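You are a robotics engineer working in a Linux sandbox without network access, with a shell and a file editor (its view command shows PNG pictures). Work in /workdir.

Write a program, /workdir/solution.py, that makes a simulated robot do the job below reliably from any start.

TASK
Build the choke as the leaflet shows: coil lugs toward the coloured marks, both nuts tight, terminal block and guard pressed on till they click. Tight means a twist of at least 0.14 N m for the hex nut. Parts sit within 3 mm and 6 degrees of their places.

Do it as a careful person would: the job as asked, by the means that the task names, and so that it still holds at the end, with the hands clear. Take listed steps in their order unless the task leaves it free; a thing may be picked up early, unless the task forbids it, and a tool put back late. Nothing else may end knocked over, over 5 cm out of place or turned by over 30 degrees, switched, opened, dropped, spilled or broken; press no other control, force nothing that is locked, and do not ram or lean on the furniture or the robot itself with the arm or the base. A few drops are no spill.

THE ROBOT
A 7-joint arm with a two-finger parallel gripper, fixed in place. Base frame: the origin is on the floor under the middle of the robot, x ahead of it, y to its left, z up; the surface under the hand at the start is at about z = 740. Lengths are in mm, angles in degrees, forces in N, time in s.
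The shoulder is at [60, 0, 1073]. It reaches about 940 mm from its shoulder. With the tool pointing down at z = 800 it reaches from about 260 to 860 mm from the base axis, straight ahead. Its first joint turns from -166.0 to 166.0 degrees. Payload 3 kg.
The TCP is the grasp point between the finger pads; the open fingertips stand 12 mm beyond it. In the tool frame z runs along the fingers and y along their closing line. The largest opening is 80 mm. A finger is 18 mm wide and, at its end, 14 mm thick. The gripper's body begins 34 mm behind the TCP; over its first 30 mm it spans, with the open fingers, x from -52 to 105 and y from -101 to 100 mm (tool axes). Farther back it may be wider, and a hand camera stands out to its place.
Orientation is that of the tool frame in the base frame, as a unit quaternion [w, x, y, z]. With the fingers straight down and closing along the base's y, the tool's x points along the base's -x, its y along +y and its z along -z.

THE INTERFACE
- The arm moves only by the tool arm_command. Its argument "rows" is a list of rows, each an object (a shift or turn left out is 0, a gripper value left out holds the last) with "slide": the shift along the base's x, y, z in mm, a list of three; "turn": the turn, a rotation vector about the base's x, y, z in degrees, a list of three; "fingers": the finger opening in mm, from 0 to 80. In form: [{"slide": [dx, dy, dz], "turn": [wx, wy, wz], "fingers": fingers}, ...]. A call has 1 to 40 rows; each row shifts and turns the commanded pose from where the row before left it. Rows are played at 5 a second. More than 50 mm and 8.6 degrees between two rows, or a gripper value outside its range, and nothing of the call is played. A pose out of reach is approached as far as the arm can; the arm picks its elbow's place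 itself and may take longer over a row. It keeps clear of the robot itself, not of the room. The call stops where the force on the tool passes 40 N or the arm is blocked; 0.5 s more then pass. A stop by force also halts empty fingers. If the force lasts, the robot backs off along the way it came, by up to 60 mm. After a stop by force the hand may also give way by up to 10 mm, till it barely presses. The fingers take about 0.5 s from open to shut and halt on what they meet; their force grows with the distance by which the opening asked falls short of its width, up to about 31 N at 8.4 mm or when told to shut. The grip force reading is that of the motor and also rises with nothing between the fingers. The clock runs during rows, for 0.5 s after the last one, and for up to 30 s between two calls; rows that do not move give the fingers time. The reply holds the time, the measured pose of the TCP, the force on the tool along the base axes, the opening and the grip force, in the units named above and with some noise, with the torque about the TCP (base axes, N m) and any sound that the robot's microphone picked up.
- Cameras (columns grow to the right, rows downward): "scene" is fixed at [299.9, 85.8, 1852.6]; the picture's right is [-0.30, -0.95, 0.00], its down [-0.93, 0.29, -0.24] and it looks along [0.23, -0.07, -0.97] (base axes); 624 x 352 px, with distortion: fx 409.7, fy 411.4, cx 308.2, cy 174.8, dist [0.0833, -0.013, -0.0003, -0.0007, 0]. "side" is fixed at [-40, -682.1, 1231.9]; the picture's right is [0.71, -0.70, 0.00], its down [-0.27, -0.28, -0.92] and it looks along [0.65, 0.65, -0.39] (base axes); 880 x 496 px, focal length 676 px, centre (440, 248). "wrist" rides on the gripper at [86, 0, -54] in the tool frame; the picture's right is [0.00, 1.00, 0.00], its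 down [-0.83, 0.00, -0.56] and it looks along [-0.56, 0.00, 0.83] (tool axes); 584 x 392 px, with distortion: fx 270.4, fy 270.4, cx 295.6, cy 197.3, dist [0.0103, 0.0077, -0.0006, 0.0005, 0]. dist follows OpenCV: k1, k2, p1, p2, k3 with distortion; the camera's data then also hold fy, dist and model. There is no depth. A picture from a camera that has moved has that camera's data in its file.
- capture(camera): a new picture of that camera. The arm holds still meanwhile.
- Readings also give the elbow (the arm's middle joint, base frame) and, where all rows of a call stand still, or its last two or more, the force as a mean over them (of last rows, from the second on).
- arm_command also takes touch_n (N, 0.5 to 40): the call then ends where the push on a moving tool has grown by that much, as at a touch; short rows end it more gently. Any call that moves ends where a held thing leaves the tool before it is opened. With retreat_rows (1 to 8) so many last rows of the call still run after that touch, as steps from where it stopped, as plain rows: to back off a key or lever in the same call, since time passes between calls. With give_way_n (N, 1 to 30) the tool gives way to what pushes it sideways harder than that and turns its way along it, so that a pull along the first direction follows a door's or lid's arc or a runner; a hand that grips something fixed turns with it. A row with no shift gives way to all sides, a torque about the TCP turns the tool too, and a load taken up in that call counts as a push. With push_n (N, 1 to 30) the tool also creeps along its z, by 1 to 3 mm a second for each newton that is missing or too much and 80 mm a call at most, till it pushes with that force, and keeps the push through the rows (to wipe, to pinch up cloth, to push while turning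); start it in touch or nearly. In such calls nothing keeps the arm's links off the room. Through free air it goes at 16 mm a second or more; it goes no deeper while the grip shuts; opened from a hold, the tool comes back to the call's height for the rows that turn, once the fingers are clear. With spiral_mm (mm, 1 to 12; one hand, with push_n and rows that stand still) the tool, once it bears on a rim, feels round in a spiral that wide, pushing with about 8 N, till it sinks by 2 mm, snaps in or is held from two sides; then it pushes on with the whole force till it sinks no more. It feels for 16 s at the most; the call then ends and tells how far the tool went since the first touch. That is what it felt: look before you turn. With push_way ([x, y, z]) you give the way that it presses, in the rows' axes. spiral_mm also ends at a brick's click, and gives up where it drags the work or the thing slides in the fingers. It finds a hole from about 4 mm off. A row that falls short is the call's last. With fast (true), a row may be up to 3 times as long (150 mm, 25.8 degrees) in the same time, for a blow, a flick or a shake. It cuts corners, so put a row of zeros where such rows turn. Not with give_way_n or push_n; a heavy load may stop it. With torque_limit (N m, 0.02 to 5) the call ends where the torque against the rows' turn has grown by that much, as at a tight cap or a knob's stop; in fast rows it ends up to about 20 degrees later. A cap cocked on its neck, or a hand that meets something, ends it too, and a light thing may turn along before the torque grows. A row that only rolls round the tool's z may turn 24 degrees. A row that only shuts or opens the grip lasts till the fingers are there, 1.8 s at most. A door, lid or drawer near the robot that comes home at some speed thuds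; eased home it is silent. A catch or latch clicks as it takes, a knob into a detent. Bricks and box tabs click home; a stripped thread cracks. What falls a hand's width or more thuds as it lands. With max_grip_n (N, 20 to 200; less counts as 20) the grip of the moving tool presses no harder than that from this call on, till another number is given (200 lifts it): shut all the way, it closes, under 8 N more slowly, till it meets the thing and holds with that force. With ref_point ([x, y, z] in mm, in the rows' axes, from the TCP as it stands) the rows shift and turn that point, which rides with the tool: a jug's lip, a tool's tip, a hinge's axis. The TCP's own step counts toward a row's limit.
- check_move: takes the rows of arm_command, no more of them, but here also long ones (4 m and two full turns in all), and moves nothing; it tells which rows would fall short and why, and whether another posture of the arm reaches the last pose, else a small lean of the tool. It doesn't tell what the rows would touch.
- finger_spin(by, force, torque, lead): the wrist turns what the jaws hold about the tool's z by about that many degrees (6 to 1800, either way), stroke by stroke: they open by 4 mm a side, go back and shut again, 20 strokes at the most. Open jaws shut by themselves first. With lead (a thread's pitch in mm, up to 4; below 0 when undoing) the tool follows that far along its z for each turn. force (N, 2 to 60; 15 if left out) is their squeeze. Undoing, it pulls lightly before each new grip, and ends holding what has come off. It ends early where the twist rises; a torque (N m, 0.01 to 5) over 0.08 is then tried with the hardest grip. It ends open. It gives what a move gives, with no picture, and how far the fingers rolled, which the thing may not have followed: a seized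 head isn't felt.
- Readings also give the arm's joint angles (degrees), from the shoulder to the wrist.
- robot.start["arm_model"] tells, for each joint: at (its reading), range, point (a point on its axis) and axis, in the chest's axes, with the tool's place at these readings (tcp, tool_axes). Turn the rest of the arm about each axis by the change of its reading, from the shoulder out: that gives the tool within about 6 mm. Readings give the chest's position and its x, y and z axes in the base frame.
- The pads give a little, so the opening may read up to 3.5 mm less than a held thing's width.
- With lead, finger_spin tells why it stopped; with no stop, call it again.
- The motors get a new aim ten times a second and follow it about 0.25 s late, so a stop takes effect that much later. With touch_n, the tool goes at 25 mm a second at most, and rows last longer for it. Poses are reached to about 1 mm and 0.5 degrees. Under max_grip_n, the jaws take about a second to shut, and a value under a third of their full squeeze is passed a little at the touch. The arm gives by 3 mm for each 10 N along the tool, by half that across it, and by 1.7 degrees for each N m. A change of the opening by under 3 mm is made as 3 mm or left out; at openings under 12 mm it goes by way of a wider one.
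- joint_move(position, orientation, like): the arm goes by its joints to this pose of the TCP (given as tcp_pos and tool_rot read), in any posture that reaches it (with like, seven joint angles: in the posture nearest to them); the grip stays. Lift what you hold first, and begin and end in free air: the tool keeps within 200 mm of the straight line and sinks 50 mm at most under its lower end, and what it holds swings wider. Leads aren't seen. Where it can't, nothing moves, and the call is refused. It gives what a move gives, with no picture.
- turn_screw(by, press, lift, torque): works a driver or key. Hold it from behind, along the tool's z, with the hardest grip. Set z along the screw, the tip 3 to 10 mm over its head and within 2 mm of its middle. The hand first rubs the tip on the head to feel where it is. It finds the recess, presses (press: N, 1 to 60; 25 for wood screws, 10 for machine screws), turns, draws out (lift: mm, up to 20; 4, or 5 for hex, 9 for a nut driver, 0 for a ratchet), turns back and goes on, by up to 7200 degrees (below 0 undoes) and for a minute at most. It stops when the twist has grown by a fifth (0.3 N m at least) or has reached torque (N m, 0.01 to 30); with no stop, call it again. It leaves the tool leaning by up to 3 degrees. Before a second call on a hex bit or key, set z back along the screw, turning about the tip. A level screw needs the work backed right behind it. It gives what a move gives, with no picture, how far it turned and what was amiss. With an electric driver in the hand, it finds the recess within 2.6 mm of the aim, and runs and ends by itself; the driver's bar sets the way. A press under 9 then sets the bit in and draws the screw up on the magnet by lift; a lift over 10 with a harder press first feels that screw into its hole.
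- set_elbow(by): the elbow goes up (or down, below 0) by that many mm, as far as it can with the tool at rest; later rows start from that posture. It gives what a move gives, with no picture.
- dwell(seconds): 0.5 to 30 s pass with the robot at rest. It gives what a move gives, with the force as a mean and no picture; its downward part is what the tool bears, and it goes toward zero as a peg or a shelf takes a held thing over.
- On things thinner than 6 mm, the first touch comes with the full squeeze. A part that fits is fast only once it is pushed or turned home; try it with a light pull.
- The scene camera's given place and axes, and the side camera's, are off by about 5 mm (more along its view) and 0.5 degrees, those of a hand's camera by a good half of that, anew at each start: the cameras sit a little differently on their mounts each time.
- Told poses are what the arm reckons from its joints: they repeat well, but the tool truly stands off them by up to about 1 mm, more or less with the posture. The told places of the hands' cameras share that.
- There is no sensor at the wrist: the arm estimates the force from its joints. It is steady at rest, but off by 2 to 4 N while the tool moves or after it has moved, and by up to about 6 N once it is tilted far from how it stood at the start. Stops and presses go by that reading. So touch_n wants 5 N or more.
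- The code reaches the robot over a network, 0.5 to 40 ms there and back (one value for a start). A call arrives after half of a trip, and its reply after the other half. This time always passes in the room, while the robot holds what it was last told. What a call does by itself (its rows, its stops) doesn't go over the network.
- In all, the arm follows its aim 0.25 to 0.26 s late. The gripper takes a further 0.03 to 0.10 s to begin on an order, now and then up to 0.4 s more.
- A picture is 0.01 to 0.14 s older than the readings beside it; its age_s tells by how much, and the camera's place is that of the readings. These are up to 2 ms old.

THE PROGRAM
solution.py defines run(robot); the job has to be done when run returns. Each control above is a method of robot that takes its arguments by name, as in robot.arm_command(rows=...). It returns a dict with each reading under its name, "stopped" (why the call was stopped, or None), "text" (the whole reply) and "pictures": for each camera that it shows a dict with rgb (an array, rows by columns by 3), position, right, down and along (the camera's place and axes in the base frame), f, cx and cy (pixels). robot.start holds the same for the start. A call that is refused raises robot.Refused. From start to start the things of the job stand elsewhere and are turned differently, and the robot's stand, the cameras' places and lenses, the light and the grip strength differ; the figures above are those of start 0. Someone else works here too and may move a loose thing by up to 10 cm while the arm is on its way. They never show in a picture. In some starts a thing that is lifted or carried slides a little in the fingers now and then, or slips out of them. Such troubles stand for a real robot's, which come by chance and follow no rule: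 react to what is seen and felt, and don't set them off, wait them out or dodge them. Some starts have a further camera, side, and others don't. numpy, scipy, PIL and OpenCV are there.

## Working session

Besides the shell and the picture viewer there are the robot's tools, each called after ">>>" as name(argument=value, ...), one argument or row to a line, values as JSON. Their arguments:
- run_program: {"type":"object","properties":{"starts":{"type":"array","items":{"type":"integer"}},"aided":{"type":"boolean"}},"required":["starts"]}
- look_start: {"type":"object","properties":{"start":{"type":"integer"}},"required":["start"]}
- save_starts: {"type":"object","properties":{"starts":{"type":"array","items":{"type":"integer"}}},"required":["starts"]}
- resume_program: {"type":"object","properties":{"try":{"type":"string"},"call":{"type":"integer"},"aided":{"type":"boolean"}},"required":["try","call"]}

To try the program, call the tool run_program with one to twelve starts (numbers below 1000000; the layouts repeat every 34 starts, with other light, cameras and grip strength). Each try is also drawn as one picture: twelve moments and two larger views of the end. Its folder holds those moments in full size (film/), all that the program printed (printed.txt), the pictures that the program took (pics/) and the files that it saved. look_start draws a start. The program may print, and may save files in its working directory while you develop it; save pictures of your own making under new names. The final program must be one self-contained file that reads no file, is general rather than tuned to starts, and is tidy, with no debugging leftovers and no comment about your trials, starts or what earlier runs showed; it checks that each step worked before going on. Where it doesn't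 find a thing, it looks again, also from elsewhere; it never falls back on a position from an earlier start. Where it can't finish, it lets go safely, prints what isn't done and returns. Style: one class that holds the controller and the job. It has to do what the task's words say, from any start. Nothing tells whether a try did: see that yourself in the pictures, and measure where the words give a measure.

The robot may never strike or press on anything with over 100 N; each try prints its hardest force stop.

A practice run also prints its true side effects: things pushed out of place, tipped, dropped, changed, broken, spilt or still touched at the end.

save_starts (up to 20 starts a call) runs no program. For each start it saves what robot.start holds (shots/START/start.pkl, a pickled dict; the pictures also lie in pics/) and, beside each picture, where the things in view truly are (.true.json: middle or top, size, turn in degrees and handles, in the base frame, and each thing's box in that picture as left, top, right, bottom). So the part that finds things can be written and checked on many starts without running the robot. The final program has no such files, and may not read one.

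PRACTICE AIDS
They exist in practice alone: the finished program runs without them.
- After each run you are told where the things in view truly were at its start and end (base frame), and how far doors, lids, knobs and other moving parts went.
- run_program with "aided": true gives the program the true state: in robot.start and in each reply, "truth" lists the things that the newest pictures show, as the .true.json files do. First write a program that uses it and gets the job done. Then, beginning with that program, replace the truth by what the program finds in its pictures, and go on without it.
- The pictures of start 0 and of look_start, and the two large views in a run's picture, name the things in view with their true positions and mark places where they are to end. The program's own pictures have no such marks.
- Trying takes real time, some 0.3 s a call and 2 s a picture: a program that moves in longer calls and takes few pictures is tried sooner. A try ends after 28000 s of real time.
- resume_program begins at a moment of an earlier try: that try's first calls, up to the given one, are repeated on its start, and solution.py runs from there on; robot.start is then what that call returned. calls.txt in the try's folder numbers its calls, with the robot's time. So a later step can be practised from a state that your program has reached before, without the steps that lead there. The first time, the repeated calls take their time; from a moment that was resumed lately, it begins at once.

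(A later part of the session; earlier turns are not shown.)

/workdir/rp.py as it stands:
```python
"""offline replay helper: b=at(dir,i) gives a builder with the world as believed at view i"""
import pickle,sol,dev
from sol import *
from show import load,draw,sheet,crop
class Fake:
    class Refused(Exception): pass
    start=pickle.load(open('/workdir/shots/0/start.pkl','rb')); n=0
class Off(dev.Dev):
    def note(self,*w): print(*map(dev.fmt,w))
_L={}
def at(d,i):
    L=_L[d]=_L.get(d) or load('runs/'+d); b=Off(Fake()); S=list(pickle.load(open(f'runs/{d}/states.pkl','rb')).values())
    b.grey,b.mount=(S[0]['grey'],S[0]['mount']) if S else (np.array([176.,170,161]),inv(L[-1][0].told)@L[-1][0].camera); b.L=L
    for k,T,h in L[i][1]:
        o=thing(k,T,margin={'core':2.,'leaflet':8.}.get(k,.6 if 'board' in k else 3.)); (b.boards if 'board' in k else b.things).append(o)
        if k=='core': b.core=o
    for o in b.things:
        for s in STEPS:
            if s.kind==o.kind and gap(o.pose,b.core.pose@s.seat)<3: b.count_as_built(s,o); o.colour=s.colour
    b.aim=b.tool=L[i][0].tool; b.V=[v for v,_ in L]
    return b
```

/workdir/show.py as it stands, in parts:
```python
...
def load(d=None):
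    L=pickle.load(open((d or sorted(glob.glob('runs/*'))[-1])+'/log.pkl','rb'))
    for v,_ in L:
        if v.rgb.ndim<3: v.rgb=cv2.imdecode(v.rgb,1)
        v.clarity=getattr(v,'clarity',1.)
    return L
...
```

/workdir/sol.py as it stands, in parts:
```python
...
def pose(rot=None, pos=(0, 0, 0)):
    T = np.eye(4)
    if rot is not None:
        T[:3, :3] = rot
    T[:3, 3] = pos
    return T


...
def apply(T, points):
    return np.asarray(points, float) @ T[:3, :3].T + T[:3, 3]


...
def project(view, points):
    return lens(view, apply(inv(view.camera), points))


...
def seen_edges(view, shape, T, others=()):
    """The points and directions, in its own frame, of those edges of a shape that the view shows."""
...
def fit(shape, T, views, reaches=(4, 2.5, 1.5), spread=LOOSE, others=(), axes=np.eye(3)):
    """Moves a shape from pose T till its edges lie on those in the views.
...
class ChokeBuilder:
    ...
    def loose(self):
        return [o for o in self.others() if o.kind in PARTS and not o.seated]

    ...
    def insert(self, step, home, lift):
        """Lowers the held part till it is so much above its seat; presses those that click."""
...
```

>>> run_program(
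  starts=[124,125,126,127,128,129,130,131,132,133,134,135],
  aided=false,
)

```text
start 124: the program ran to its end; ended at 1259 s after 789 calls; force stops 1, the hardest at 40 N; side effects: none; picture: runs/031_start124/film.png
truly, at the start (base frame, mm): choke core middle [421.0, 285.0, 808.0], turned 32.0 degrees; insulating collar middle [69.0, 517.0, 752.0], turned -148.0 degrees; insulating collar middle [295.0, 436.0, 752.0], turned -160.0 degrees; choke coil middle [323.0, 813.0, 763.0], turned -148.0 degrees; insulating collar middle [112.0, 627.0, 752.0], turned -68.0 degrees; insulating collar middle [472.0, 750.0, 744.0], turned -23.0 degrees; choke coil middle [172.0, 712.0, 768.0], turned -148.0 degrees; insulating collar middle [423.0, 457.0, 744.0], turned -148.0 degrees; insulating collar middle [593.0, 451.0, 744.0], turned 151.0 degrees; choke coil middle [427.0, 607.0, 768.0], turned 26.0 degrees; iron yoke middle [603.0, 271.0, 752.0], turned -148.0 degrees; clamp bar middle [851.0, 164.0, 755.0], turned -70.0 degrees; hex nut middle [728.0, 312.0, 754.0], turned -163.0 degrees; hex nut middle [480.0, 167.0, 747.0], turned 23.0 degrees; terminal block middle [653.0, 190.0, 760.0], turned -57.0 degrees; terminal guard middle [734.0, 103.0, 755.0], turned 62.0 degrees
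truly, at the end (base frame, mm): choke core middle [421.0, 285.0, 808.0], turned 31.0 degrees; insulating collar middle [369.0, 253.0, 826.0], turned 31.0 degrees; insulating collar middle [422.0, 285.0, 772.0], turned -149.0 degrees; choke coil middle [370.0, 249.0, 799.0], turned 31.0 degrees; insulating collar middle [421.0, 286.0, 826.0], turned -149.0 degrees; insulating collar middle [474.0, 318.0, 826.0], turned 31.0 degrees; choke coil middle [424.0, 282.0, 799.0], turned 32.0 degrees; insulating collar middle [369.0, 252.0, 772.0], turned 31.0 degrees; insulating collar middle [474.0, 317.0, 772.0], turned -149.0 degrees; choke coil middle [476.0, 314.0, 799.0], turned 31.0 degrees; iron yoke middle [421.0, 285.0, 842.0], turned -149.0 degrees; clamp bar middle [421.0, 285.0, 860.0], turned 31.0 degrees; hex nut middle [332.0, 230.0, 867.0], turned 112.0 degrees; hex nut middle [511.0, 340.0, 867.0], turned 78.0 degrees; terminal block middle [421.0, 285.0, 873.0], turned -149.0 degrees; terminal guard middle [421.0, 285.0, 882.0], turned 32.0 degrees
lower collar at the green mark: the collar slipped out of the fingers
green coil: the coil slipped out of the fingers
green coil: the coil slipped out of the fingers
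nut at the red end: the nut slipped out of the fingers
The choke is built.

start 125: the program ran to its end; ended at 1061 s after 677 calls; force stops 0; side effects: none; picture: runs/031_start125/film.png
truly, at the start (base frame, mm): choke core middle [389.0, -372.0, 808.0], turned -136.0 degrees; insulating collar middle [517.0, -180.0, 752.0], turned -69.0 degrees; insulating collar middle [674.0, -329.0, 744.0], turned -26.0 degrees; choke coil middle [666.0, -88.0, 771.0], turned 22.0 degrees; insulating collar middle [533.0, -463.0, 744.0], turned -54.0 degrees; insulating collar middle [490.0, 19.0, 748.0], turned 112.0 degrees; choke coil middle [693.0, -182.0, 771.0], turned 133.0 degrees; insulating collar middle [593.0, -122.0, 752.0], turned -147.0 degrees; insulating collar middle [720.0, -12.0, 744.0], turned 40.0 degrees; choke coil middle [434.0, -51.0, 768.0], turned -44.0 degrees; iron yoke middle [354.0, -647.0, 751.0], turned 48.0 degrees; clamp bar middle [167.0, -595.0, 755.0], turned -5.0 degrees; hex nut middle [232.0, -246.0, 746.0], turned -29.0 degrees; hex nut middle [206.0, -332.0, 746.0], turned -86.0 degrees; terminal block middle [429.0, -474.0, 752.0], turned -143.0 degrees; terminal guard middle [337.0, -256.0, 747.0], turned -83.0 degrees
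truly, at the end (base frame, mm): choke core middle [388.0, -372.0, 808.0], turned -136.0 degrees; insulating collar middle [389.0, -372.0, 772.0], turned 44.0 degrees; insulating collar middle [344.0, -415.0, 772.0], turned -136.0 degrees; choke coil middle [430.0, -325.0, 799.0], turned -136.0 degrees; insulating collar middle [433.0, -329.0, 772.0], turned 44.0 degrees; insulating collar middle [388.0, -372.0, 826.0], turned -136.0 degrees; choke coil middle [385.0, -369.0, 799.0], turned -136.0 degrees; insulating collar middle [433.0, -329.0, 826.0], turned 44.0 degrees; insulating collar middle [344.0, -415.0, 826.0], turned 43.0 degrees; choke coil middle [340.0, -411.0, 799.0], turned -136.0 degrees; iron yoke middle [388.0, -372.0, 842.0], turned -136.0 degrees; clamp bar middle [388.0, -372.0, 860.0], turned 43.0 degrees; hex nut middle [313.0, -444.0, 867.0], turned 152.0 degrees; hex nut middle [464.0, -299.0, 867.0], turned -118.0 degrees; terminal block middle [388.0, -372.0, 873.0], turned 43.0 degrees; terminal guard middle [388.0, -372.0, 882.0], turned 43.0 degrees
green coil: something has been moved
The choke is built.

start 126: the program ran to its end; ended at 893 s after 605 calls; force stops 0; side effects: none; picture: runs/031_start126/film.png
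truly, at the start (base frame, mm): choke core middle [449.0, 286.0, 808.0], turned -46.0 degrees; insulating collar middle [37.0, 540.0, 744.0], turned 145.0 degrees; insulating collar middle [297.0, 433.0, 752.0], turned -116.0 degrees; choke coil middle [93.0, 603.0, 763.0], turned -55.0 degrees; insulating collar middle [184.0, 637.0, 749.0], turned -23.0 degrees; insulating collar middle [137.0, 354.0, 749.0], turned -134.0 degrees; choke coil middle [477.0, 484.0, 767.0], turned 32.0 degrees; insulating collar middle [529.0, 388.0, 744.0], turned 32.0 degrees; insulating collar middle [285.0, 676.0, 749.0], turned 70.0 degrees; choke coil middle [226.0, 481.0, 771.0], turned 70.0 degrees; iron yoke middle [811.0, 37.0, 759.0], turned -145.0 degrees; clamp bar middle [787.0, -115.0, 753.0], turned 69.0 degrees; hex nut middle [825.0, 260.0, 746.0], turned 136.0 degrees; hex nut middle [663.0, -12.0, 754.0], turned -124.0 degrees; terminal block middle [665.0, 240.0, 757.0], turned 98.0 degrees; terminal guard middle [457.0, 108.0, 747.0], turned 51.0 degrees
truly, at the end (base frame, mm): choke core middle [449.0, 286.0, 808.0], turned -45.0 degrees; insulating collar middle [492.0, 242.0, 826.0], turned 135.0 degrees; insulating collar middle [450.0, 286.0, 826.0], turned 135.0 degrees; choke coil middle [402.0, 327.0, 799.0], turned -45.0 degrees; insulating collar middle [492.0, 242.0, 772.0], turned -45.0 degrees; insulating collar middle [405.0, 330.0, 772.0], turned -45.0 degrees; choke coil middle [446.0, 283.0, 799.0], turned -45.0 degrees; insulating collar middle [406.0, 330.0, 826.0], turned 135.0 degrees; insulating collar middle [449.0, 286.0, 772.0], turned -45.0 degrees; choke coil middle [489.0, 239.0, 799.0], turned -45.0 degrees; iron yoke middle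 [449.0, 287.0, 842.0], turned 135.0 degrees; clamp bar middle [449.0, 286.0, 860.0], turned -45.0 degrees; hex nut middle [522.0, 211.0, 867.0], turned 123.0 degrees; hex nut middle [375.0, 361.0, 867.0], turned -24.0 degrees; terminal block middle [449.0, 286.0, 873.0], turned -45.0 degrees; terminal guard middle [449.0, 286.0, 882.0], turned -45.0 degrees
The choke is built.

start 127: the program ran to its end; ended at 1071 s after 680 calls; force stops 0; side effects: none; picture: runs/031_start127/film.png
truly, at the start (base frame, mm): choke core middle [420.0, 394.0, 808.0], turned -135.0 degrees; insulating collar middle [196.0, 370.0, 751.0], turned -32.0 degrees; insulating collar middle [-51.0, 597.0, 744.0], turned 109.0 degrees; choke coil middle [74.0, 712.0, 763.0], turned 128.0 degrees; insulating collar middle [195.0, 793.0, 744.0], turned -15.0 degrees; insulating collar middle [195.0, 507.0, 752.0], turned 176.0 degrees; choke coil middle [362.0, 492.0, 768.0], turned -158.0 degrees; insulating collar middle [-1.0, 477.0, 744.0], turned 34.0 degrees; insulating collar middle [271.0, 452.0, 752.0], turned -86.0 degrees; choke coil middle [588.0, 401.0, 763.0], turned -134.0 degrees; iron yoke middle [459.0, 145.0, 759.0], turned -36.0 degrees; clamp bar middle [775.0, 104.0, 747.0], turned 48.0 degrees; hex nut middle [534.0, 77.0, 754.0], turned 54.0 degrees; hex nut middle [557.0, 129.0, 754.0], turned -79.0 degrees; terminal block middle [656.0, 284.0, 757.0], turned 136.0 degrees; terminal guard middle [270.0, 260.0, 747.0], turned 95.0 degrees
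truly, at the end (base frame, mm): choke core middle [420.0, 394.0, 808.0], turned -135.0 degrees; insulating collar middle [420.0, 394.0, 772.0], turned -135.0 degrees; insulating collar middle [420.0, 395.0, 826.0], turned -135.0 degrees; choke coil middle [461.0, 441.0, 799.0], turned -135.0 degrees; insulating collar middle [376.0, 350.0, 826.0], turned 45.0 degrees; insulating collar middle [376.0, 351.0, 772.0], turned 45.0 degrees; choke coil middle [417.0, 398.0, 799.0], turned -135.0 degrees; insulating collar middle [464.0, 438.0, 826.0], turned -135.0 degrees; insulating collar middle [464.0, 438.0, 772.0], turned 45.0 degrees; choke coil middle [373.0, 353.0, 799.0], turned -135.0 degrees; iron yoke middle [420.0, 394.0, 842.0], turned 45.0 degrees; clamp bar middle [420.0, 394.0, 860.0], turned -135.0 degrees; hex nut middle [346.0, 320.0, 867.0], turned -30.0 degrees; hex nut middle [494.0, 468.0, 867.0], turned -57.0 degrees; terminal block middle [420.0, 394.0, 873.0], turned -136.0 degrees; terminal guard middle [420.0, 394.0, 882.0], turned -136.0 degrees
yellow coil: the coil slipped out of the fingers
The choke is built.

start 128: the program ran to its end; ended at 1048 s after 683 calls; force stops 0; side effects: none; picture: runs/031_start128/film.png
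truly, at the start (base frame, mm): choke core middle [594.0, 27.0, 808.0], turned -82.0 degrees; insulating collar middle [453.0, 102.0, 744.0], turned -133.0 degrees; insulating collar middle [539.0, 467.0, 752.0], turned 59.0 degrees; choke coil middle [769.0, 460.0, 768.0], turned -124.0 degrees; insulating collar middle [439.0, 331.0, 752.0], turned -63.0 degrees; insulating collar middle [828.0, 331.0, 744.0], turned -158.0 degrees; choke coil middle [429.0, 475.0, 768.0], turned 13.0 degrees; insulating collar middle [558.0, 279.0, 752.0], turned -146.0 degrees; insulating collar middle [652.0, 491.0, 750.0], turned -73.0 degrees; choke coil middle [687.0, 258.0, 771.0], turned -152.0 degrees; iron yoke middle [529.0, -247.0, 759.0], turned -92.0 degrees; clamp bar middle [687.0, -285.0, 755.0], turned -69.0 degrees; hex nut middle [604.0, -419.0, 754.0], turned 46.0 degrees; hex nut middle [857.0, -302.0, 746.0], turned -17.0 degrees; terminal block middle [592.0, -254.0, 760.0], turned 77.0 degrees; terminal guard middle [453.0, -17.0, 747.0], turned -62.0 degrees
truly, at the end (base frame, mm): choke core middle [594.0, 27.0, 808.0], turned -82.0 degrees; insulating collar middle [585.0, 88.0, 772.0], turned 98.0 degrees; insulating collar middle [586.0, 88.0, 826.0], turned -82.0 degrees; choke coil middle [580.0, 87.0, 799.0], turned -82.0 degrees; insulating collar middle [602.0, -34.0, 772.0], turned -82.0 degrees; insulating collar middle [603.0, -35.0, 826.0], turned -82.0 degrees; choke coil middle [589.0, 26.0, 799.0], turned -81.0 degrees; insulating collar middle [594.0, 26.0, 772.0], turned 98.0 degrees; insulating collar middle [594.0, 27.0, 826.0], turned 98.0 degrees; choke coil middle [598.0, -35.0, 799.0], turned -82.0 degrees; iron yoke middle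 [594.0, 27.0, 842.0], turned 98.0 degrees; clamp bar middle [594.0, 27.0, 860.0], turned 98.0 degrees; hex nut middle [579.0, 131.0, 867.0], turned -65.0 degrees; hex nut middle [609.0, -77.0, 867.0], turned -156.0 degrees; terminal block middle [594.0, 27.0, 873.0], turned -82.0 degrees; terminal guard middle [594.0, 27.0, 882.0], turned 98.0 degrees
green coil: something has been moved
The choke is built.

start 129: the program ran to its end; ended at 1144 s after 718 calls; force stops 0; side effects: none; picture: runs/031_start129/film.png
truly, at the start (base frame, mm): choke core middle [428.0, 341.0, 808.0], turned -129.0 degrees; insulating collar middle [17.0, 510.0, 752.0], turned 52.0 degrees; insulating collar middle [-12.0, 707.0, 750.0], turned 76.0 degrees; choke coil middle [101.0, 805.0, 768.0], turned -80.0 degrees; insulating collar middle [230.0, 385.0, 744.0], turned 163.0 degrees; insulating collar middle [62.0, 660.0, 752.0], turned -121.0 degrees; choke coil middle [273.0, 508.0, 763.0], turned 137.0 degrees; insulating collar middle [159.0, 331.0, 744.0], turned -64.0 degrees; insulating collar middle [182.0, 698.0, 752.0], turned -37.0 degrees; choke coil middle [350.0, 561.0, 763.0], turned 106.0 degrees; iron yoke middle [570.0, 219.0, 759.0], turned -46.0 degrees; clamp bar middle [687.0, 50.0, 753.0], turned 29.0 degrees; hex nut middle [768.0, 401.0, 746.0], turned -26.0 degrees; hex nut middle [499.0, 77.0, 754.0], turned 115.0 degrees; terminal block middle [356.0, 446.0, 752.0], turned -115.0 degrees; terminal guard middle [478.0, 182.0, 755.0], turned -117.0 degrees
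truly, at the end (base frame, mm): choke core middle [428.0, 341.0, 808.0], turned -129.0 degrees; insulating collar middle [390.0, 292.0, 772.0], turned 51.0 degrees; insulating collar middle [389.0, 293.0, 826.0], turned -129.0 degrees; choke coil middle [464.0, 392.0, 799.0], turned -129.0 degrees; insulating collar middle [468.0, 389.0, 826.0], turned -129.0 degrees; insulating collar middle [428.0, 341.0, 826.0], turned 51.0 degrees; choke coil middle [425.0, 344.0, 799.0], turned -129.0 degrees; insulating collar middle [468.0, 388.0, 772.0], turned 52.0 degrees; insulating collar middle [428.0, 341.0, 772.0], turned -129.0 degrees; choke coil middle [386.0, 295.0, 799.0], turned -129.0 degrees; iron yoke middle [429.0, 341.0, 842.0], turned 51.0 degrees; clamp bar middle [429.0, 340.0, 860.0], turned -129.0 degrees; hex nut middle [362.0, 259.0, 867.0], turned -145.0 degrees; hex nut middle [495.0, 422.0, 867.0], turned 68.0 degrees; terminal block middle [429.0, 340.0, 873.0], turned 51.0 degrees; terminal guard middle [429.0, 340.0, 882.0], turned 51.0 degrees
lower collar at the yellow mark: the fingers missed the collar
lower collar at the yellow mark: the collar was not held so that it could go on
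yellow coil: the fingers met something beside the coil
upper collar at the red mark: the collar slipped out of the fingers
The choke is built.

start 130: the program ran to its end; ended at 1131 s after 731 calls; force stops 0; side effects: none; picture: runs/031_start130/film.png
truly, at the start (base frame, mm): choke core middle [548.0, 163.0, 808.0], turned -90.0 degrees; insulating collar middle [400.0, 596.0, 750.0], turned -168.0 degrees; insulating collar middle [507.0, 497.0, 752.0], turned -176.0 degrees; choke coil middle [711.0, 441.0, 763.0], turned 158.0 degrees; insulating collar middle [606.0, 413.0, 752.0], turned -86.0 degrees; insulating collar middle [615.0, 637.0, 744.0], turned 101.0 degrees; choke coil middle [438.0, 284.0, 767.0], turned -71.0 degrees; insulating collar middle [405.0, 365.0, 752.0], turned -91.0 degrees; insulating collar middle [711.0, 175.0, 744.0], turned -1.0 degrees; choke coil middle [615.0, 337.0, 771.0], turned -75.0 degrees; iron yoke middle [407.0, 120.0, 751.0], turned 85.0 degrees; clamp bar middle [681.0, 18.0, 752.0], turned -74.0 degrees; hex nut middle [690.0, -180.0, 746.0], turned -6.0 degrees; hex nut middle [586.0, -297.0, 746.0], turned 161.0 degrees; terminal block middle [528.0, -142.0, 760.0], turned 136.0 degrees; terminal guard middle [442.0, -55.0, 755.0], turned -90.0 degrees
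truly, at the end (base frame, mm): choke core middle [548.0, 163.0, 808.0], turned -90.0 degrees; insulating collar middle [548.0, 164.0, 826.0], turned -90.0 degrees; insulating collar middle [548.0, 225.0, 826.0], turned -90.0 degrees; choke coil middle [543.0, 225.0, 799.0], turned -90.0 degrees; insulating collar middle [548.0, 102.0, 772.0], turned -90.0 degrees; insulating collar middle [548.0, 101.0, 826.0], turned 90.0 degrees; choke coil middle [544.0, 163.0, 799.0], turned -90.0 degrees; insulating collar middle [548.0, 163.0, 772.0], turned 90.0 degrees; insulating collar middle [548.0, 225.0, 772.0], turned -90.0 degrees; choke coil middle [543.0, 101.0, 799.0], turned -90.0 degrees; iron yoke middle [548.0, 164.0, 842.0], turned 90.0 degrees; clamp bar middle [549.0, 164.0, 860.0], turned -90.0 degrees; hex nut middle [548.0, 58.0, 867.0], turned -42.0 degrees; hex nut middle [548.0, 268.0, 867.0], turned -130.0 degrees; terminal block middle [549.0, 164.0, 873.0], turned -90.0 degrees; terminal guard middle [549.0, 164.0, 882.0], turned -90.0 degrees
upper collar at the green mark: something has been moved
iron yoke: the yoke slipped out of the fingers
The choke is built.

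start 131: the program ran to its end; ended at 976 s after 644 calls; force stops 0; side effects: none; picture: runs/031_start131/film.png
truly, at the start (base frame, mm): choke core middle [521.0, 80.0, 808.0], turned -91.0 degrees; insulating collar middle [365.0, 167.0, 744.0], turned 147.0 degrees; insulating collar middle [650.0, 284.0, 752.0], turned -133.0 degrees; choke coil middle [644.0, 478.0, 771.0], turned 20.0 degrees; insulating collar middle [401.0, -3.0, 744.0], turned -119.0 degrees; insulating collar middle [647.0, 557.0, 744.0], turned 84.0 degrees; choke coil middle [378.0, 519.0, 767.0], turned 176.0 degrees; insulating collar middle [487.0, 324.0, 752.0], turned -148.0 degrees; insulating collar middle [633.0, 165.0, 744.0], turned 78.0 degrees; choke coil middle [615.0, 371.0, 771.0], turned -5.0 degrees; iron yoke middle [522.0, -409.0, 752.0], turned 11.0 degrees; clamp bar middle [684.0, -263.0, 755.0], turned -156.0 degrees; hex nut middle [467.0, -189.0, 754.0], turned -63.0 degrees; hex nut middle [339.0, -65.0, 746.0], turned 115.0 degrees; terminal block middle [663.0, 65.0, 752.0], turned 74.0 degrees; terminal guard middle [481.0, -278.0, 755.0], turned -172.0 degrees
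truly, at the end (base frame, mm): choke core middle [521.0, 80.0, 808.0], turned -91.0 degrees; insulating collar middle [521.0, 18.0, 772.0], turned -91.0 degrees; insulating collar middle [521.0, 142.0, 826.0], turned 90.0 degrees; choke coil middle [517.0, 142.0, 799.0], turned -91.0 degrees; insulating collar middle [521.0, 80.0, 772.0], turned 89.0 degrees; insulating collar middle [521.0, 18.0, 826.0], turned 90.0 degrees; choke coil middle [516.0, 79.0, 799.0], turned -91.0 degrees; insulating collar middle [521.0, 80.0, 826.0], turned 89.0 degrees; insulating collar middle [522.0, 141.0, 772.0], turned -91.0 degrees; choke coil middle [516.0, 18.0, 799.0], turned -91.0 degrees; iron yoke middle [522.0, 80.0, 842.0], turned 89.0 degrees; clamp bar middle [521.0, 80.0, 860.0], turned 89.0 degrees; hex nut middle [522.0, 185.0, 867.0], turned -70.0 degrees; hex nut middle [520.0, -25.0, 867.0], turned 77.0 degrees; terminal block middle [521.0, 80.0, 873.0], turned -91.0 degrees; terminal guard middle [521.0, 80.0, 882.0], turned 89.0 degrees
The choke is built.

start 132: the program ran to its end; ended at 2386 s after 1262 calls; force stops 0; side effects: none; picture: runs/031_start132/film.png
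truly, at the start (base frame, mm): choke core middle [448.0, 324.0, 808.0], turned -44.0 degrees; insulating collar middle [37.0, 568.0, 751.0], turned -149.0 degrees; insulating collar middle [354.0, 559.0, 752.0], turned 28.0 degrees; choke coil middle [166.0, 765.0, 768.0], turned 156.0 degrees; insulating collar middle [155.0, 604.0, 752.0], turned 105.0 degrees; insulating collar middle [279.0, 604.0, 752.0], turned -122.0 degrees; choke coil middle [471.0, 477.0, 763.0], turned 55.0 degrees; insulating collar middle [220.0, 562.0, 752.0], turned 65.0 degrees; insulating collar middle [279.0, 245.0, 744.0], turned -123.0 degrees; choke coil middle [399.0, 200.0, 763.0], turned -121.0 degrees; iron yoke middle [701.0, -120.0, 751.0], turned 6.0 degrees; clamp bar middle [791.0, 168.0, 755.0], turned -34.0 degrees; hex nut middle [445.0, 58.0, 746.0], turned 44.0 degrees; hex nut middle [526.0, 362.0, 746.0], turned 141.0 degrees; terminal block middle [613.0, 127.0, 760.0], turned -54.0 degrees; terminal guard middle [639.0, 181.0, 755.0], turned -57.0 degrees
truly, at the end (base frame, mm): choke core middle [449.0, 324.0, 808.0], turned -43.0 degrees; insulating collar middle [495.0, 282.0, 826.0], turned 137.0 degrees; insulating collar middle [404.0, 367.0, 772.0], turned -44.0 degrees; choke coil middle [401.0, 364.0, 799.0], turned -43.0 degrees; insulating collar middle [494.0, 282.0, 772.0], turned 136.0 degrees; insulating collar middle [449.0, 324.0, 772.0], turned 137.0 degrees; choke coil middle [446.0, 321.0, 799.0], turned -43.0 degrees; insulating collar middle [404.0, 367.0, 826.0], turned -43.0 degrees; insulating collar middle [449.0, 325.0, 826.0], turned -43.0 degrees; choke coil middle [491.0, 279.0, 799.0], turned -43.0 degrees; iron yoke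 middle [449.0, 325.0, 842.0], turned -43.0 degrees; clamp bar middle [449.0, 325.0, 860.0], turned 136.0 degrees; hex nut middle [525.0, 252.0, 866.0], turned -138.0 degrees; hex nut middle [373.0, 396.0, 867.0], turned 167.0 degrees; terminal block middle [449.0, 325.0, 873.0], turned 137.0 degrees; terminal guard middle [449.0, 325.0, 882.0], turned 137.0 degrees
lower collar at the yellow mark: the collar was not held so that it could go on
upper collar at the red mark: no collar could be taken
iron yoke: the yoke slipped out of the fingers
The choke is built.

start 133: the program ran to its end; ended at 948 s after 632 calls; force stops 0; side effects: none; picture: runs/031_start133/film.png
truly, at the start (base frame, mm): choke core middle [632.0, -4.0, 808.0], turned -4.0 degrees; insulating collar middle [512.0, 338.0, 752.0], turned -89.0 degrees; insulating collar middle [723.0, 277.0, 752.0], turned 54.0 degrees; choke coil middle [786.0, 158.0, 768.0], turned -28.0 degrees; insulating collar middle [605.0, 134.0, 752.0], turned 164.0 degrees; insulating collar middle [441.0, 178.0, 748.0], turned 100.0 degrees; choke coil middle [519.0, 444.0, 763.0], turned 63.0 degrees; insulating collar middle [630.0, 321.0, 752.0], turned -175.0 degrees; insulating collar middle [692.0, 98.0, 749.0], turned -162.0 degrees; choke coil middle [748.0, 363.0, 771.0], turned 117.0 degrees; iron yoke middle [554.0, -297.0, 759.0], turned 95.0 degrees; clamp bar middle [773.0, -292.0, 755.0], turned 73.0 degrees; hex nut middle [657.0, -403.0, 754.0], turned 3.0 degrees; hex nut middle [643.0, -341.0, 754.0], turned 150.0 degrees; terminal block middle [539.0, -143.0, 752.0], turned 33.0 degrees; terminal guard middle [685.0, -555.0, 747.0], turned -93.0 degrees
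truly, at the end (base frame, mm): choke core middle [632.0, -4.0, 808.0], turned -4.0 degrees; insulating collar middle [633.0, -4.0, 826.0], turned 176.0 degrees; insulating collar middle [694.0, -8.0, 772.0], turned 176.0 degrees; choke coil middle [570.0, -4.0, 799.0], turned -4.0 degrees; insulating collar middle [571.0, 0.0, 772.0], turned -4.0 degrees; insulating collar middle [633.0, -4.0, 772.0], turned -4.0 degrees; choke coil middle [633.0, -9.0, 799.0], turned -4.0 degrees; insulating collar middle [571.0, 1.0, 826.0], turned 176.0 degrees; insulating collar middle [694.0, -8.0, 826.0], turned -4.0 degrees; choke coil middle [694.0, -12.0, 799.0], turned -4.0 degrees; iron yoke middle [633.0, -3.0, 842.0], turned -4.0 degrees; clamp bar middle [633.0, -3.0, 860.0], turned -4.0 degrees; hex nut middle [737.0, -10.0, 867.0], turned -19.0 degrees; hex nut middle [528.0, 3.0, 867.0], turned 133.0 degrees; terminal block middle [633.0, -3.0, 873.0], turned -4.0 degrees; terminal guard middle [633.0, -3.0, 882.0], turned 176.0 degrees
green coil: something has been moved
The choke is built.

start 134: the program ran to its end; ended at 1131 s after 716 calls; force stops 0; side effects: none; picture: runs/031_start134/film.png
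truly, at the start (base frame, mm): choke core middle [490.0, 70.0, 808.0], turned -90.0 degrees; insulating collar middle [380.0, 579.0, 744.0], turned -169.0 degrees; insulating collar middle [304.0, 455.0, 751.0], turned -92.0 degrees; choke coil middle [388.0, 366.0, 771.0], turned 75.0 degrees; insulating collar middle [349.0, 183.0, 744.0], turned -102.0 degrees; insulating collar middle [631.0, 348.0, 748.0], turned -5.0 degrees; choke coil middle [300.0, 286.0, 769.0], turned 22.0 degrees; insulating collar middle [471.0, 244.0, 752.0], turned 148.0 degrees; insulating collar middle [585.0, 511.0, 750.0], turned 54.0 degrees; choke coil middle [595.0, 66.0, 763.0], turned 72.0 degrees; iron yoke middle [660.0, -228.0, 757.0], turned 3.0 degrees; clamp bar middle [617.0, -293.0, 755.0], turned 9.0 degrees; hex nut middle [410.0, -5.0, 746.0], turned 2.0 degrees; hex nut middle [478.0, -372.0, 754.0], turned -69.0 degrees; terminal block middle [380.0, 71.0, 752.0], turned -74.0 degrees; terminal guard middle [411.0, -398.0, 753.0], turned -41.0 degrees
truly, at the end (base frame, mm): choke core middle [490.0, 70.0, 808.0], turned -90.0 degrees; insulating collar middle [490.0, 8.0, 826.0], turned 90.0 degrees; insulating collar middle [490.0, 133.0, 826.0], turned 90.0 degrees; choke coil middle [485.0, 132.0, 799.0], turned -90.0 degrees; insulating collar middle [490.0, 70.0, 772.0], turned 90.0 degrees; insulating collar middle [490.0, 8.0, 772.0], turned -90.0 degrees; choke coil middle [485.0, 71.0, 799.0], turned -90.0 degrees; insulating collar middle [490.0, 132.0, 772.0], turned -89.0 degrees; insulating collar middle [490.0, 71.0, 826.0], turned -90.0 degrees; choke coil middle [486.0, 8.0, 799.0], turned -90.0 degrees; iron yoke middle [490.0, 70.0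, 842.0], turned -90.0 degrees; clamp bar middle [490.0, 70.0, 860.0], turned -90.0 degrees; hex nut middle [490.0, -35.0, 867.0], turned -41.0 degrees; hex nut middle [490.0, 175.0, 867.0], turned 49.0 degrees; terminal block middle [490.0, 70.0, 873.0], turned 90.0 degrees; terminal guard middle [490.0, 70.0, 882.0], turned 90.0 degrees
lower collar at the red mark: the collar slipped out of the fingers
lower collar at the red mark: the collar slipped out of the fingers
nut at the red end: the nut slipped out of the fingers
The choke is built.

start 135: the program ran to its end; ended at 1222 s after 745 calls; force stops 0; side effects: none; picture: runs/031_start135/film.png
truly, at the start (base frame, mm): choke core middle [466.0, 269.0, 808.0], turned -46.0 degrees; insulating collar middle [134.0, 622.0, 744.0], turned -83.0 degrees; insulating collar middle [310.0, 393.0, 752.0], turned 49.0 degrees; choke coil middle [265.0, 556.0, 771.0], turned -166.0 degrees; insulating collar middle [370.0, 450.0, 752.0], turned -26.0 degrees; insulating collar middle [181.0, 293.0, 750.0], turned -108.0 degrees; choke coil middle [396.0, 610.0, 763.0], turned 153.0 degrees; insulating collar middle [9.0, 504.0, 744.0], turned -27.0 degrees; insulating collar middle [490.0, 420.0, 744.0], turned 121.0 degrees; choke coil middle [582.0, 387.0, 763.0], turned -26.0 degrees; iron yoke middle [340.0, 204.0, 751.0], turned -95.0 degrees; clamp bar middle [732.0, -98.0, 755.0], turned -152.0 degrees; hex nut middle [559.0, 304.0, 746.0], turned 85.0 degrees; hex nut middle [409.0, 133.0, 746.0], turned -138.0 degrees; terminal block middle [778.0, 85.0, 760.0], turned -15.0 degrees; terminal guard middle [661.0, 306.0, 747.0], turned -9.0 degrees
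truly, at the end (base frame, mm): choke core middle [465.0, 269.0, 808.0], turned -46.0 degrees; insulating collar middle [422.0, 314.0, 826.0], turned 135.0 degrees; insulating collar middle [509.0, 226.0, 826.0], turned 134.0 degrees; choke coil middle [419.0, 310.0, 799.0], turned -46.0 degrees; insulating collar middle [465.0, 269.0, 772.0], turned 134.0 degrees; insulating collar middle [509.0, 225.0, 772.0], turned -45.0 degrees; choke coil middle [462.0, 266.0, 799.0], turned -46.0 degrees; insulating collar middle [466.0, 269.0, 826.0], turned 135.0 degrees; insulating collar middle [422.0, 313.0, 772.0], turned -45.0 degrees; choke coil middle [506.0, 222.0, 799.0], turned -46.0 degrees; iron yoke middle [465.0, 269.0, 842.0], turned 134.0 degrees; clamp bar middle [465.0, 270.0, 860.0], turned 134.0 degrees; hex nut middle [392.0, 344.0, 867.0], turned -75.0 degrees; hex nut middle [539.0, 194.0, 866.0], turned 102.0 degrees; terminal block middle [465.0, 270.0, 873.0], turned -46.0 degrees; terminal guard middle [465.0, 270.0, 882.0], turned 134.0 degrees
lower collar at the green mark: the collar slipped out of the fingers
yellow coil: the coil slipped out of the fingers
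yellow coil: the coil slipped out of the fingers
upper collar at the yellow mark: the collar slipped out of the fingers
terminal block: the block slipped out of the fingers
The choke is built.
```

```bash
cd /workdir
for f in runs/031_*/notes.txt; do echo -n "${f:14:3} "; grep " tight " $f | awk '{printf "%s-(%s)=%s  ",$6,$7,$8}'; grep -c "heard snap" $f; done
awk '/STEP upper collar at the red/{p=1} p' runs/031_start132/notes.txt | grep -v " settle \| in hand \| stop " | cut -d' ' -f1,3,5- | cut -c1-150 | head -42
```

```text
124 0.47-(0.10)=0.37  0.50-(0.07)=0.43  2
125 0.32-(0.03)=0.29  0.25-(0.05)=0.20  2
126 0.46-(0.19)=0.27  0.10-(-0.10)=0.20  2
127 0.41-(0.18)=0.23  0.54-(0.20)=0.34  2
128 0.47-(-0.02)=0.48  0.31-(-0.12)=0.43  2
129 0.44-(0.17)=0.27  0.51-(0.17)=0.34  2
130 0.40-(0.08)=0.32  0.38-(0.10)=0.29  2
131 0.44-(0.01)=0.43  0.51-(0.07)=0.45  2
132 0.36-(-0.02)=0.39  0.51-(0.05)=0.47  2
133 0.39-(-0.02)=0.41  0.54-(0.04)=0.50  2
134 0.48-(0.21)=0.27  0.41-(0.12)=0.28  2
135 0.50-(0.08)=0.42  0.45-(0.18)=0.28  2
476 v83 STEP upper collar at the red mark
481 v84 inspect collar None [-0.17  0.34  0.24  0.21  0.09 -0.23] 0.36 ((0.98 0.08))
493 v87 fallen collar (([-466. -107.   10.   -6.  -11.   73.] 0.47 0.25))
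505 v87 posture [ 59.  14.  33. 121. -21.  53. -62.] [ 88.  11.   3. 121. -13.  50. -67.] [-0.52  0.2  -0.03  0.07 -0.05 -0.06] None
509 v88 inspect collar None [ 0.08 -0.87  0.12 -0.15 -0.49 -0.23] 0.39 ((0.98 0.05))
521 v91 fallen collar ()
550 v96 posture [ 16.  -3. -36. 130.  -2.  75.   1.] [-23.  -2.   3. 129.   0.  75.  -0.] [-0.05  0.16 -0.09  0.19 -0.05  0.21] None
561 v100 posture [ 30.  34.  27.  80. -14.  81.   8.] [50. 31.  2. 80. -1. 80.  1.] [-0.12  0.18  0.14 -0.02  0.02 -0.15] None
581 v105 fallen collar ()
604 v108 fallen collar ()
631 v112 posture [ 44.  -3.  31. 129.   1.  75.  -1.] [ 58.  -3.  16. 129.   1.  75.  -0.] [-0.14  0.06 -0.19  0.05 -0.04 -0.23] None
635 v113 posture [ 74.  -3.  35. 130.   2.  75.  -2.] [ 91.  -3.  19. 130.   1.  75.  -1.] [-0.01  0.19  0.01  0.04  0.28  0.04] None
651 v119 found collar None [ 36.11 568.   750.84  -9.62  -7.51  29.85] 0.53 0.48
654 v119 posture [  1.  36. -33.  80.  18.  82. -10.] [-23.  31.  -1.  80.   0.  80.   0.] [ 0.27 -0.06  0.54  0.01 -0.03 -0.21] None
665 v120 inspect collar None [ 0.29 -0.45 -0.03 -0.05 -0.06 -0.07] 0.37 ((0.98 0.09))
667 v120 posture [ 52.  29.  39. 125. -31.  36.  21.] [ 90.  22.   2. 126.  -2.  32.   1.] [ 0.06 -0.1   0.25  0.   -0.16  0.35] None
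670 v121 inspect collar None [ 0.09  0.08 -0.15  0.03  0.08  0.07] 0.37 ((0.98 0.18) (0.98 0.17))
675 v122 inspect collar None [ 0.08  0.09  0.03  0.04 -0.01  0.01] 0.42 ((0.98 0.36) (0.98 0.36))
686 v125 fallen collar (([-466. -107.   10.   12.   -7. -106.] 0.54 0.32) ([-466. -107.   10.   -6.  -11.   73.] 0.54 0.32))
702 v126 inspect collar None [-0.38  0.44  0.4   0.26  0.44 -0.39] 0.42 ((0.98 0.06))
714 v129 fallen collar ()
740 v134 posture [ 21.  -3. -31. 130.  -1.  75.   1.] [ -9.  -2.  -1. 130.   0.  75.  -0.] [-0.39  0.06  0.21  0.12 -0.07  0.02] None
753 v139 posture [ 47.  34.  27.  80. -14.  81.   8.] [68. 31. -1. 80.  0. 80. -0.] [-0.34 -0.03  0.54  0.01  0.04  0.21] None
770 v143 fallen collar ()
794 v146 fallen collar ()
824 v151 posture [ 61.  -3.  38. 130.   2.  75.  -1.] [ 92.  -2.   8. 129.   0.  75.  -0.] [-0.17 -0.12  0.11  0.1  -0.09  0.11] None
839 v156 posture [ 31.  36. -32.  79.  17.  82. -10.] [ 7. 32.  0. 80. -0. 80.  0.] [-0.33 -0.12  0.24  0.02  0.23 -0.14] None
841 v157 found collar None [ 36.04 568.04 751.73  -9.65  -7.4   29.9 ] 0.46 0.45
852 v158 inspect collar None [ 0.26 -0.36 -0.9  -0.04 -0.22 -0.14] 0.41 ((0.98 0.12) (0.98 0.12))
854 v158 posture [ 59.  26.  33. 126. -25.  34.  17.] [ 90.  22.   2. 126.  -2.  32.   1.] [-0.47 -0.24  0.05 -0.24 -0.09  0.18] None
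857 v159 inspect collar None [ 0.14  0.11 -0.26  0.03  0.09  0.05] 0.37 ((0.98 0.18) (0.98 0.18))
862 v160 inspect collar None [ 0.11  0.18 -0.01  0.09 -0.01  0.  ] 0.42 ((0.98 0.36) (0.98 0.36))
873 v163 fallen collar (([-466. -106.    9.   -6.  -11.   73.] 0.50 0.27))
889 v164 inspect collar None [ 0.07 -0.36  0.66 -0.21 -0.11 -0.11] 0.38 ((0.98 0.05))
901 v167 fallen collar (([-466. -107.   10.   -6.  -11.   73.] 0.52 0.21) ([-466. -107.   10.   12.   -7. -106.] 0.52 0.21))
917 v168 inspect collar None [ 0.17 -0.18  0.21 -0.18 -0.12 -0.21] 0.34 ((0.98 0.02))
929 v171 fallen collar ()
946 v172 posture [ 81.  -3.  29. 130.   1.  75.  -1.] [ 99.  -3.  11. 130.   0.  75.  -0.] [ 0.59 -0.51  0.21  0.07 -0.02  0.19] None
955 v175 posture [ 38.  -3. -33. 130.  -2.  75.   1.] [  8.  -2.  -4. 130.  -0.  75.   0.] [ 0.06  0.04 -0.29  0.06 -0.23  0.1 ] None
972 v181 posture [ 58.  34.  27.  80. -14.  80.   8.] [76. 32.  2. 80. -1. 80.  0.] [-0.23  0.05  0.14 -0.08  0.02 -0.03] None
989 v185 fallen collar ()
1012 v188 fallen collar ()
```

```bash
cd /workdir; export OMP_NUM_THREADS=1; grep -h "calibrated\|found collar" runs/031_start132/notes.txt | head -9 | cut -c1-170; cat > x.py <<'E'
from rp import *
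b=at('031_start132',120)
c=[o for o in b.loose() if o.kind=='collar'][0]
T=[]
for i in (84,120,121,122):
    v=b.V[i]; p=project(v,c.pose[None,:3,3])[0].astype(int)
    f=fit(c.shape,c.pose,[v]); print(i,f.share,v.clarity,v.rgb[p[1]-60:p[1]+60,p[0]-60:p[0]+60].mean((0,1)))
    im=cv2.resize(v.rgb[max(0,p[1]-70):p[1]+70,p[0]-70:p[0]+70,::-1],(420,420),interpolation=cv2.INTER_CUBIC)
    j=im.copy(); P,_=seen_edges(v,c.shape,f.pose)
    for q in (project(v,apply(f.pose,P))-(p-70)+.5)*3: cv2.circle(j,tuple(q.astype(int)),1,(0,255,255),-1)
    T.append(np.vstack([im,j]))
cv2.imwrite('v/a.png',np.hstack(T[1:]))
E
python x.py
```

```text
29 c24 v10 cpu1 calibrated [ 3.92  0.72  1.22 -0.06  0.28 -0.01] [446.4  323.94 740.52  -0.04   0.03 -43.48] 0.67 [130. 127. 121.]
49 c34 v15 cpu4 calibrated [ 3.11  1.19  2.07 -0.06  0.36  0.11] [447.4  324.02 739.54  -0.05   0.17 -43.58] 0.64 [47. 46. 42.]
49 c34 v15 cpu8 found collar None [219.69 561.96 751.91   0.04   0.09  65.28] 0.60 0.80
49 c34 v15 cpu8 found collar None [277.53 604.56 751.72   0.21   0.17  58.13] 0.62 0.83
49 c34 v15 cpu8 found collar None [154.32 604.51 751.8    0.08   0.04 104.48] 0.63 0.83
49 c34 v15 cpu8 found collar None [353.5  559.18 751.18   0.15  -0.09  27.57] 0.55 0.68
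49 c34 v15 cpu8 found collar None [278.1  245.98 743.8    0.22   0.08  56.35] 0.49 0.53
49 c34 v15 cpu8 found collar None [ 36.15 568.28 751.77  -9.49  -7.45  29.77] 0.39 0.29
651 c358 v119 cpu109 found collar None [ 36.11 568.   750.84  -9.62  -7.51  29.85] 0.53 0.48
84 0.3664162023788978 0.9088441874194837 [15.91 15.7  13.21]
120 0.3742230377632417 0.9088441874194837 [16.22 16.06 13.53]
121 0.38483966519672924 0.9088441874194837 [18.92 19.1  16.18]
122 0.5625109651076753 0.9088441874194837 [19.22 17.83 15.35]
```

View /workdir/v/a.png

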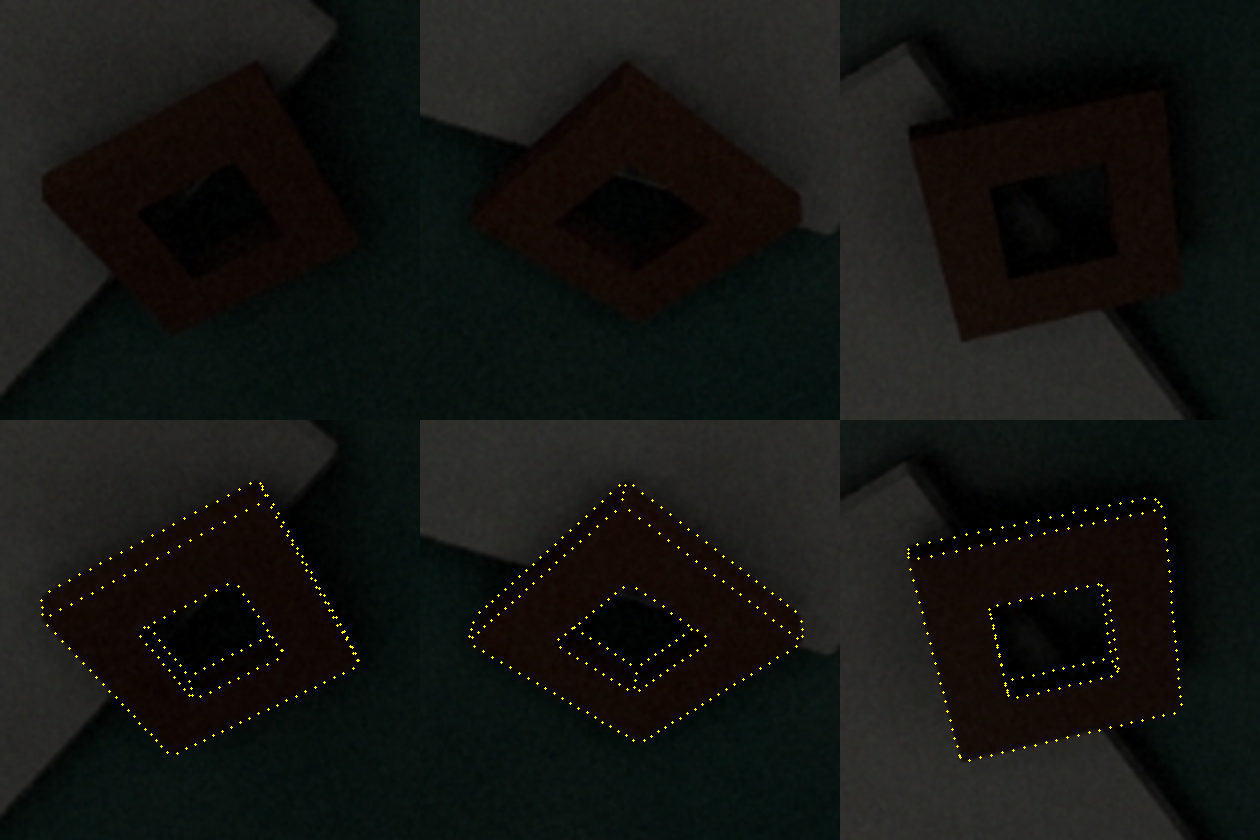

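```bash
cd /workdir; export OMP_NUM_THREADS=1; cat > x.py <<'E'
import glob,re,pickle,cv2,numpy as np,sys
sys.path.insert(0,'/workdir')
R=[]
for f in sorted(glob.glob('runs/02[1-8]*/notes.txt')+glob.glob('runs/03*/notes.txt')):
    c=[l for l in open(f) if 'calibrated' in l]
    if len(c)<2: continue
    g=np.array(c[1].rsplit('[',1)[1].strip(' ]\n').split(),float).mean()
    try: L=pickle.load(open(f.replace('notes.txt','log.pkl'),'rb'))
    except Exception: continue
    ims=[cv2.imdecode(v.rgb,1) if v.rgb.ndim<3 else v.rgb for v,_ in L[:11]]
    G=[im.mean(2) for im in ims]
    R.append((g,np.percentile(G[0],90),np.percentile(G[0],98),np.percentile(G,90),np.percentile(G,97),f[5:-10]))
R.sort(); A=np.array([r[:5] for r in R])
for r in R[:7]: print(np.round(r[:5]),r[5])
print(len(R),'ratio to grey',np.percentile(A[:,1:]/A[:,:1],[0,5,50,95,100],axis=0).round(2).T)
E
python x.py; grep -n "grey" src/d_search.py | cut -c1-160; grep -n "edges" src/d_search.py | cut -c1-160
```

```text
[45. 60. 69. 56. 66.] 031_start132
[ 98. 120. 141. 115. 133.] 028_start70
[101. 117. 128. 117. 139.] 026_start61
[101. 125. 133. 123. 143.] 023_start28
[104. 126. 140. 119. 136.] 027_start7
[104. 126. 140. 119. 136.] 021_start7
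[104. 132. 150. 126. 143.] 031_start134
106 ratio to grey [[0.85 0.9  1.1  1.3  1.4 ]
 [1.05 1.13 1.31 1.62 1.87]
 [1.02 1.06 1.13 1.23 1.26]
 [1.17 1.2  1.28 1.4  1.46]]
84:def paint_shares(colours, grey):
85:    """The share that each paint has among some colours.  grey: how the boards look in this light."""
86:    r, g, b = ((colours + 3) / grey).T
89:              'grey': (np.abs(red) < .13) & (np.abs(blue) < .22) & (g > .2),
96:def hues_at(views, points, others, grey):
97:    """How far the colours at some points lean from grey toward yellow, green and red."""
98:    r, g, b = ((colours_at(views, points, others) + 3) / grey).T
103:def shows_marks(views, core, grey):
105:    contrasts = [np.subtract(*(hues_at(views, apply(core.pose @ shift(x, y), MARK), [core], grey)[colour]
154:def likely_poses(spec, view, middle, known, grey):
178:                if painted_as(spec, T, plan, grey):
183:def painted_as(spec, T, plan, grey):
186:    shares = paint_shares(sample(plan.colours, cells)[0], grey)
10:    """Lays the views onto a level plane.  Gives its colours, its edges and where it was seen.
15:    colours, edges, total = np.zeros((*x.shape, 3), np.float32), np.zeros(x.shape, np.complex64), np.zeros(x.shape)
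30:        edges[box] += weight * slope / (np.abs(slope) + .004)
34:    return SimpleNamespace(colours=colours / divisor[..., None], edges=edges / divisor, seen=total > 1e-9,
49:def top_edges(shape, lie):
50:    """The level edges that stand out most from above, for a shape that lies so: their points, directions and height."""
60:    """Slides and turns a pattern of edges over a plan.  Gives (score, x, y, heading), the best first."""
62:    spectrum = fft2(plan.edges)
155:    """Poses of any tilt round a point in which a kind of thing would explain edges that no known thing does.
162:    explained = apply(upright, np.concatenate([apply(o.pose, seen_edges(view, o.shape, o.pose, [
168:        mask = np.ones(plan.edges.shape, np.float32)
171:        plan.edges *= mask
```

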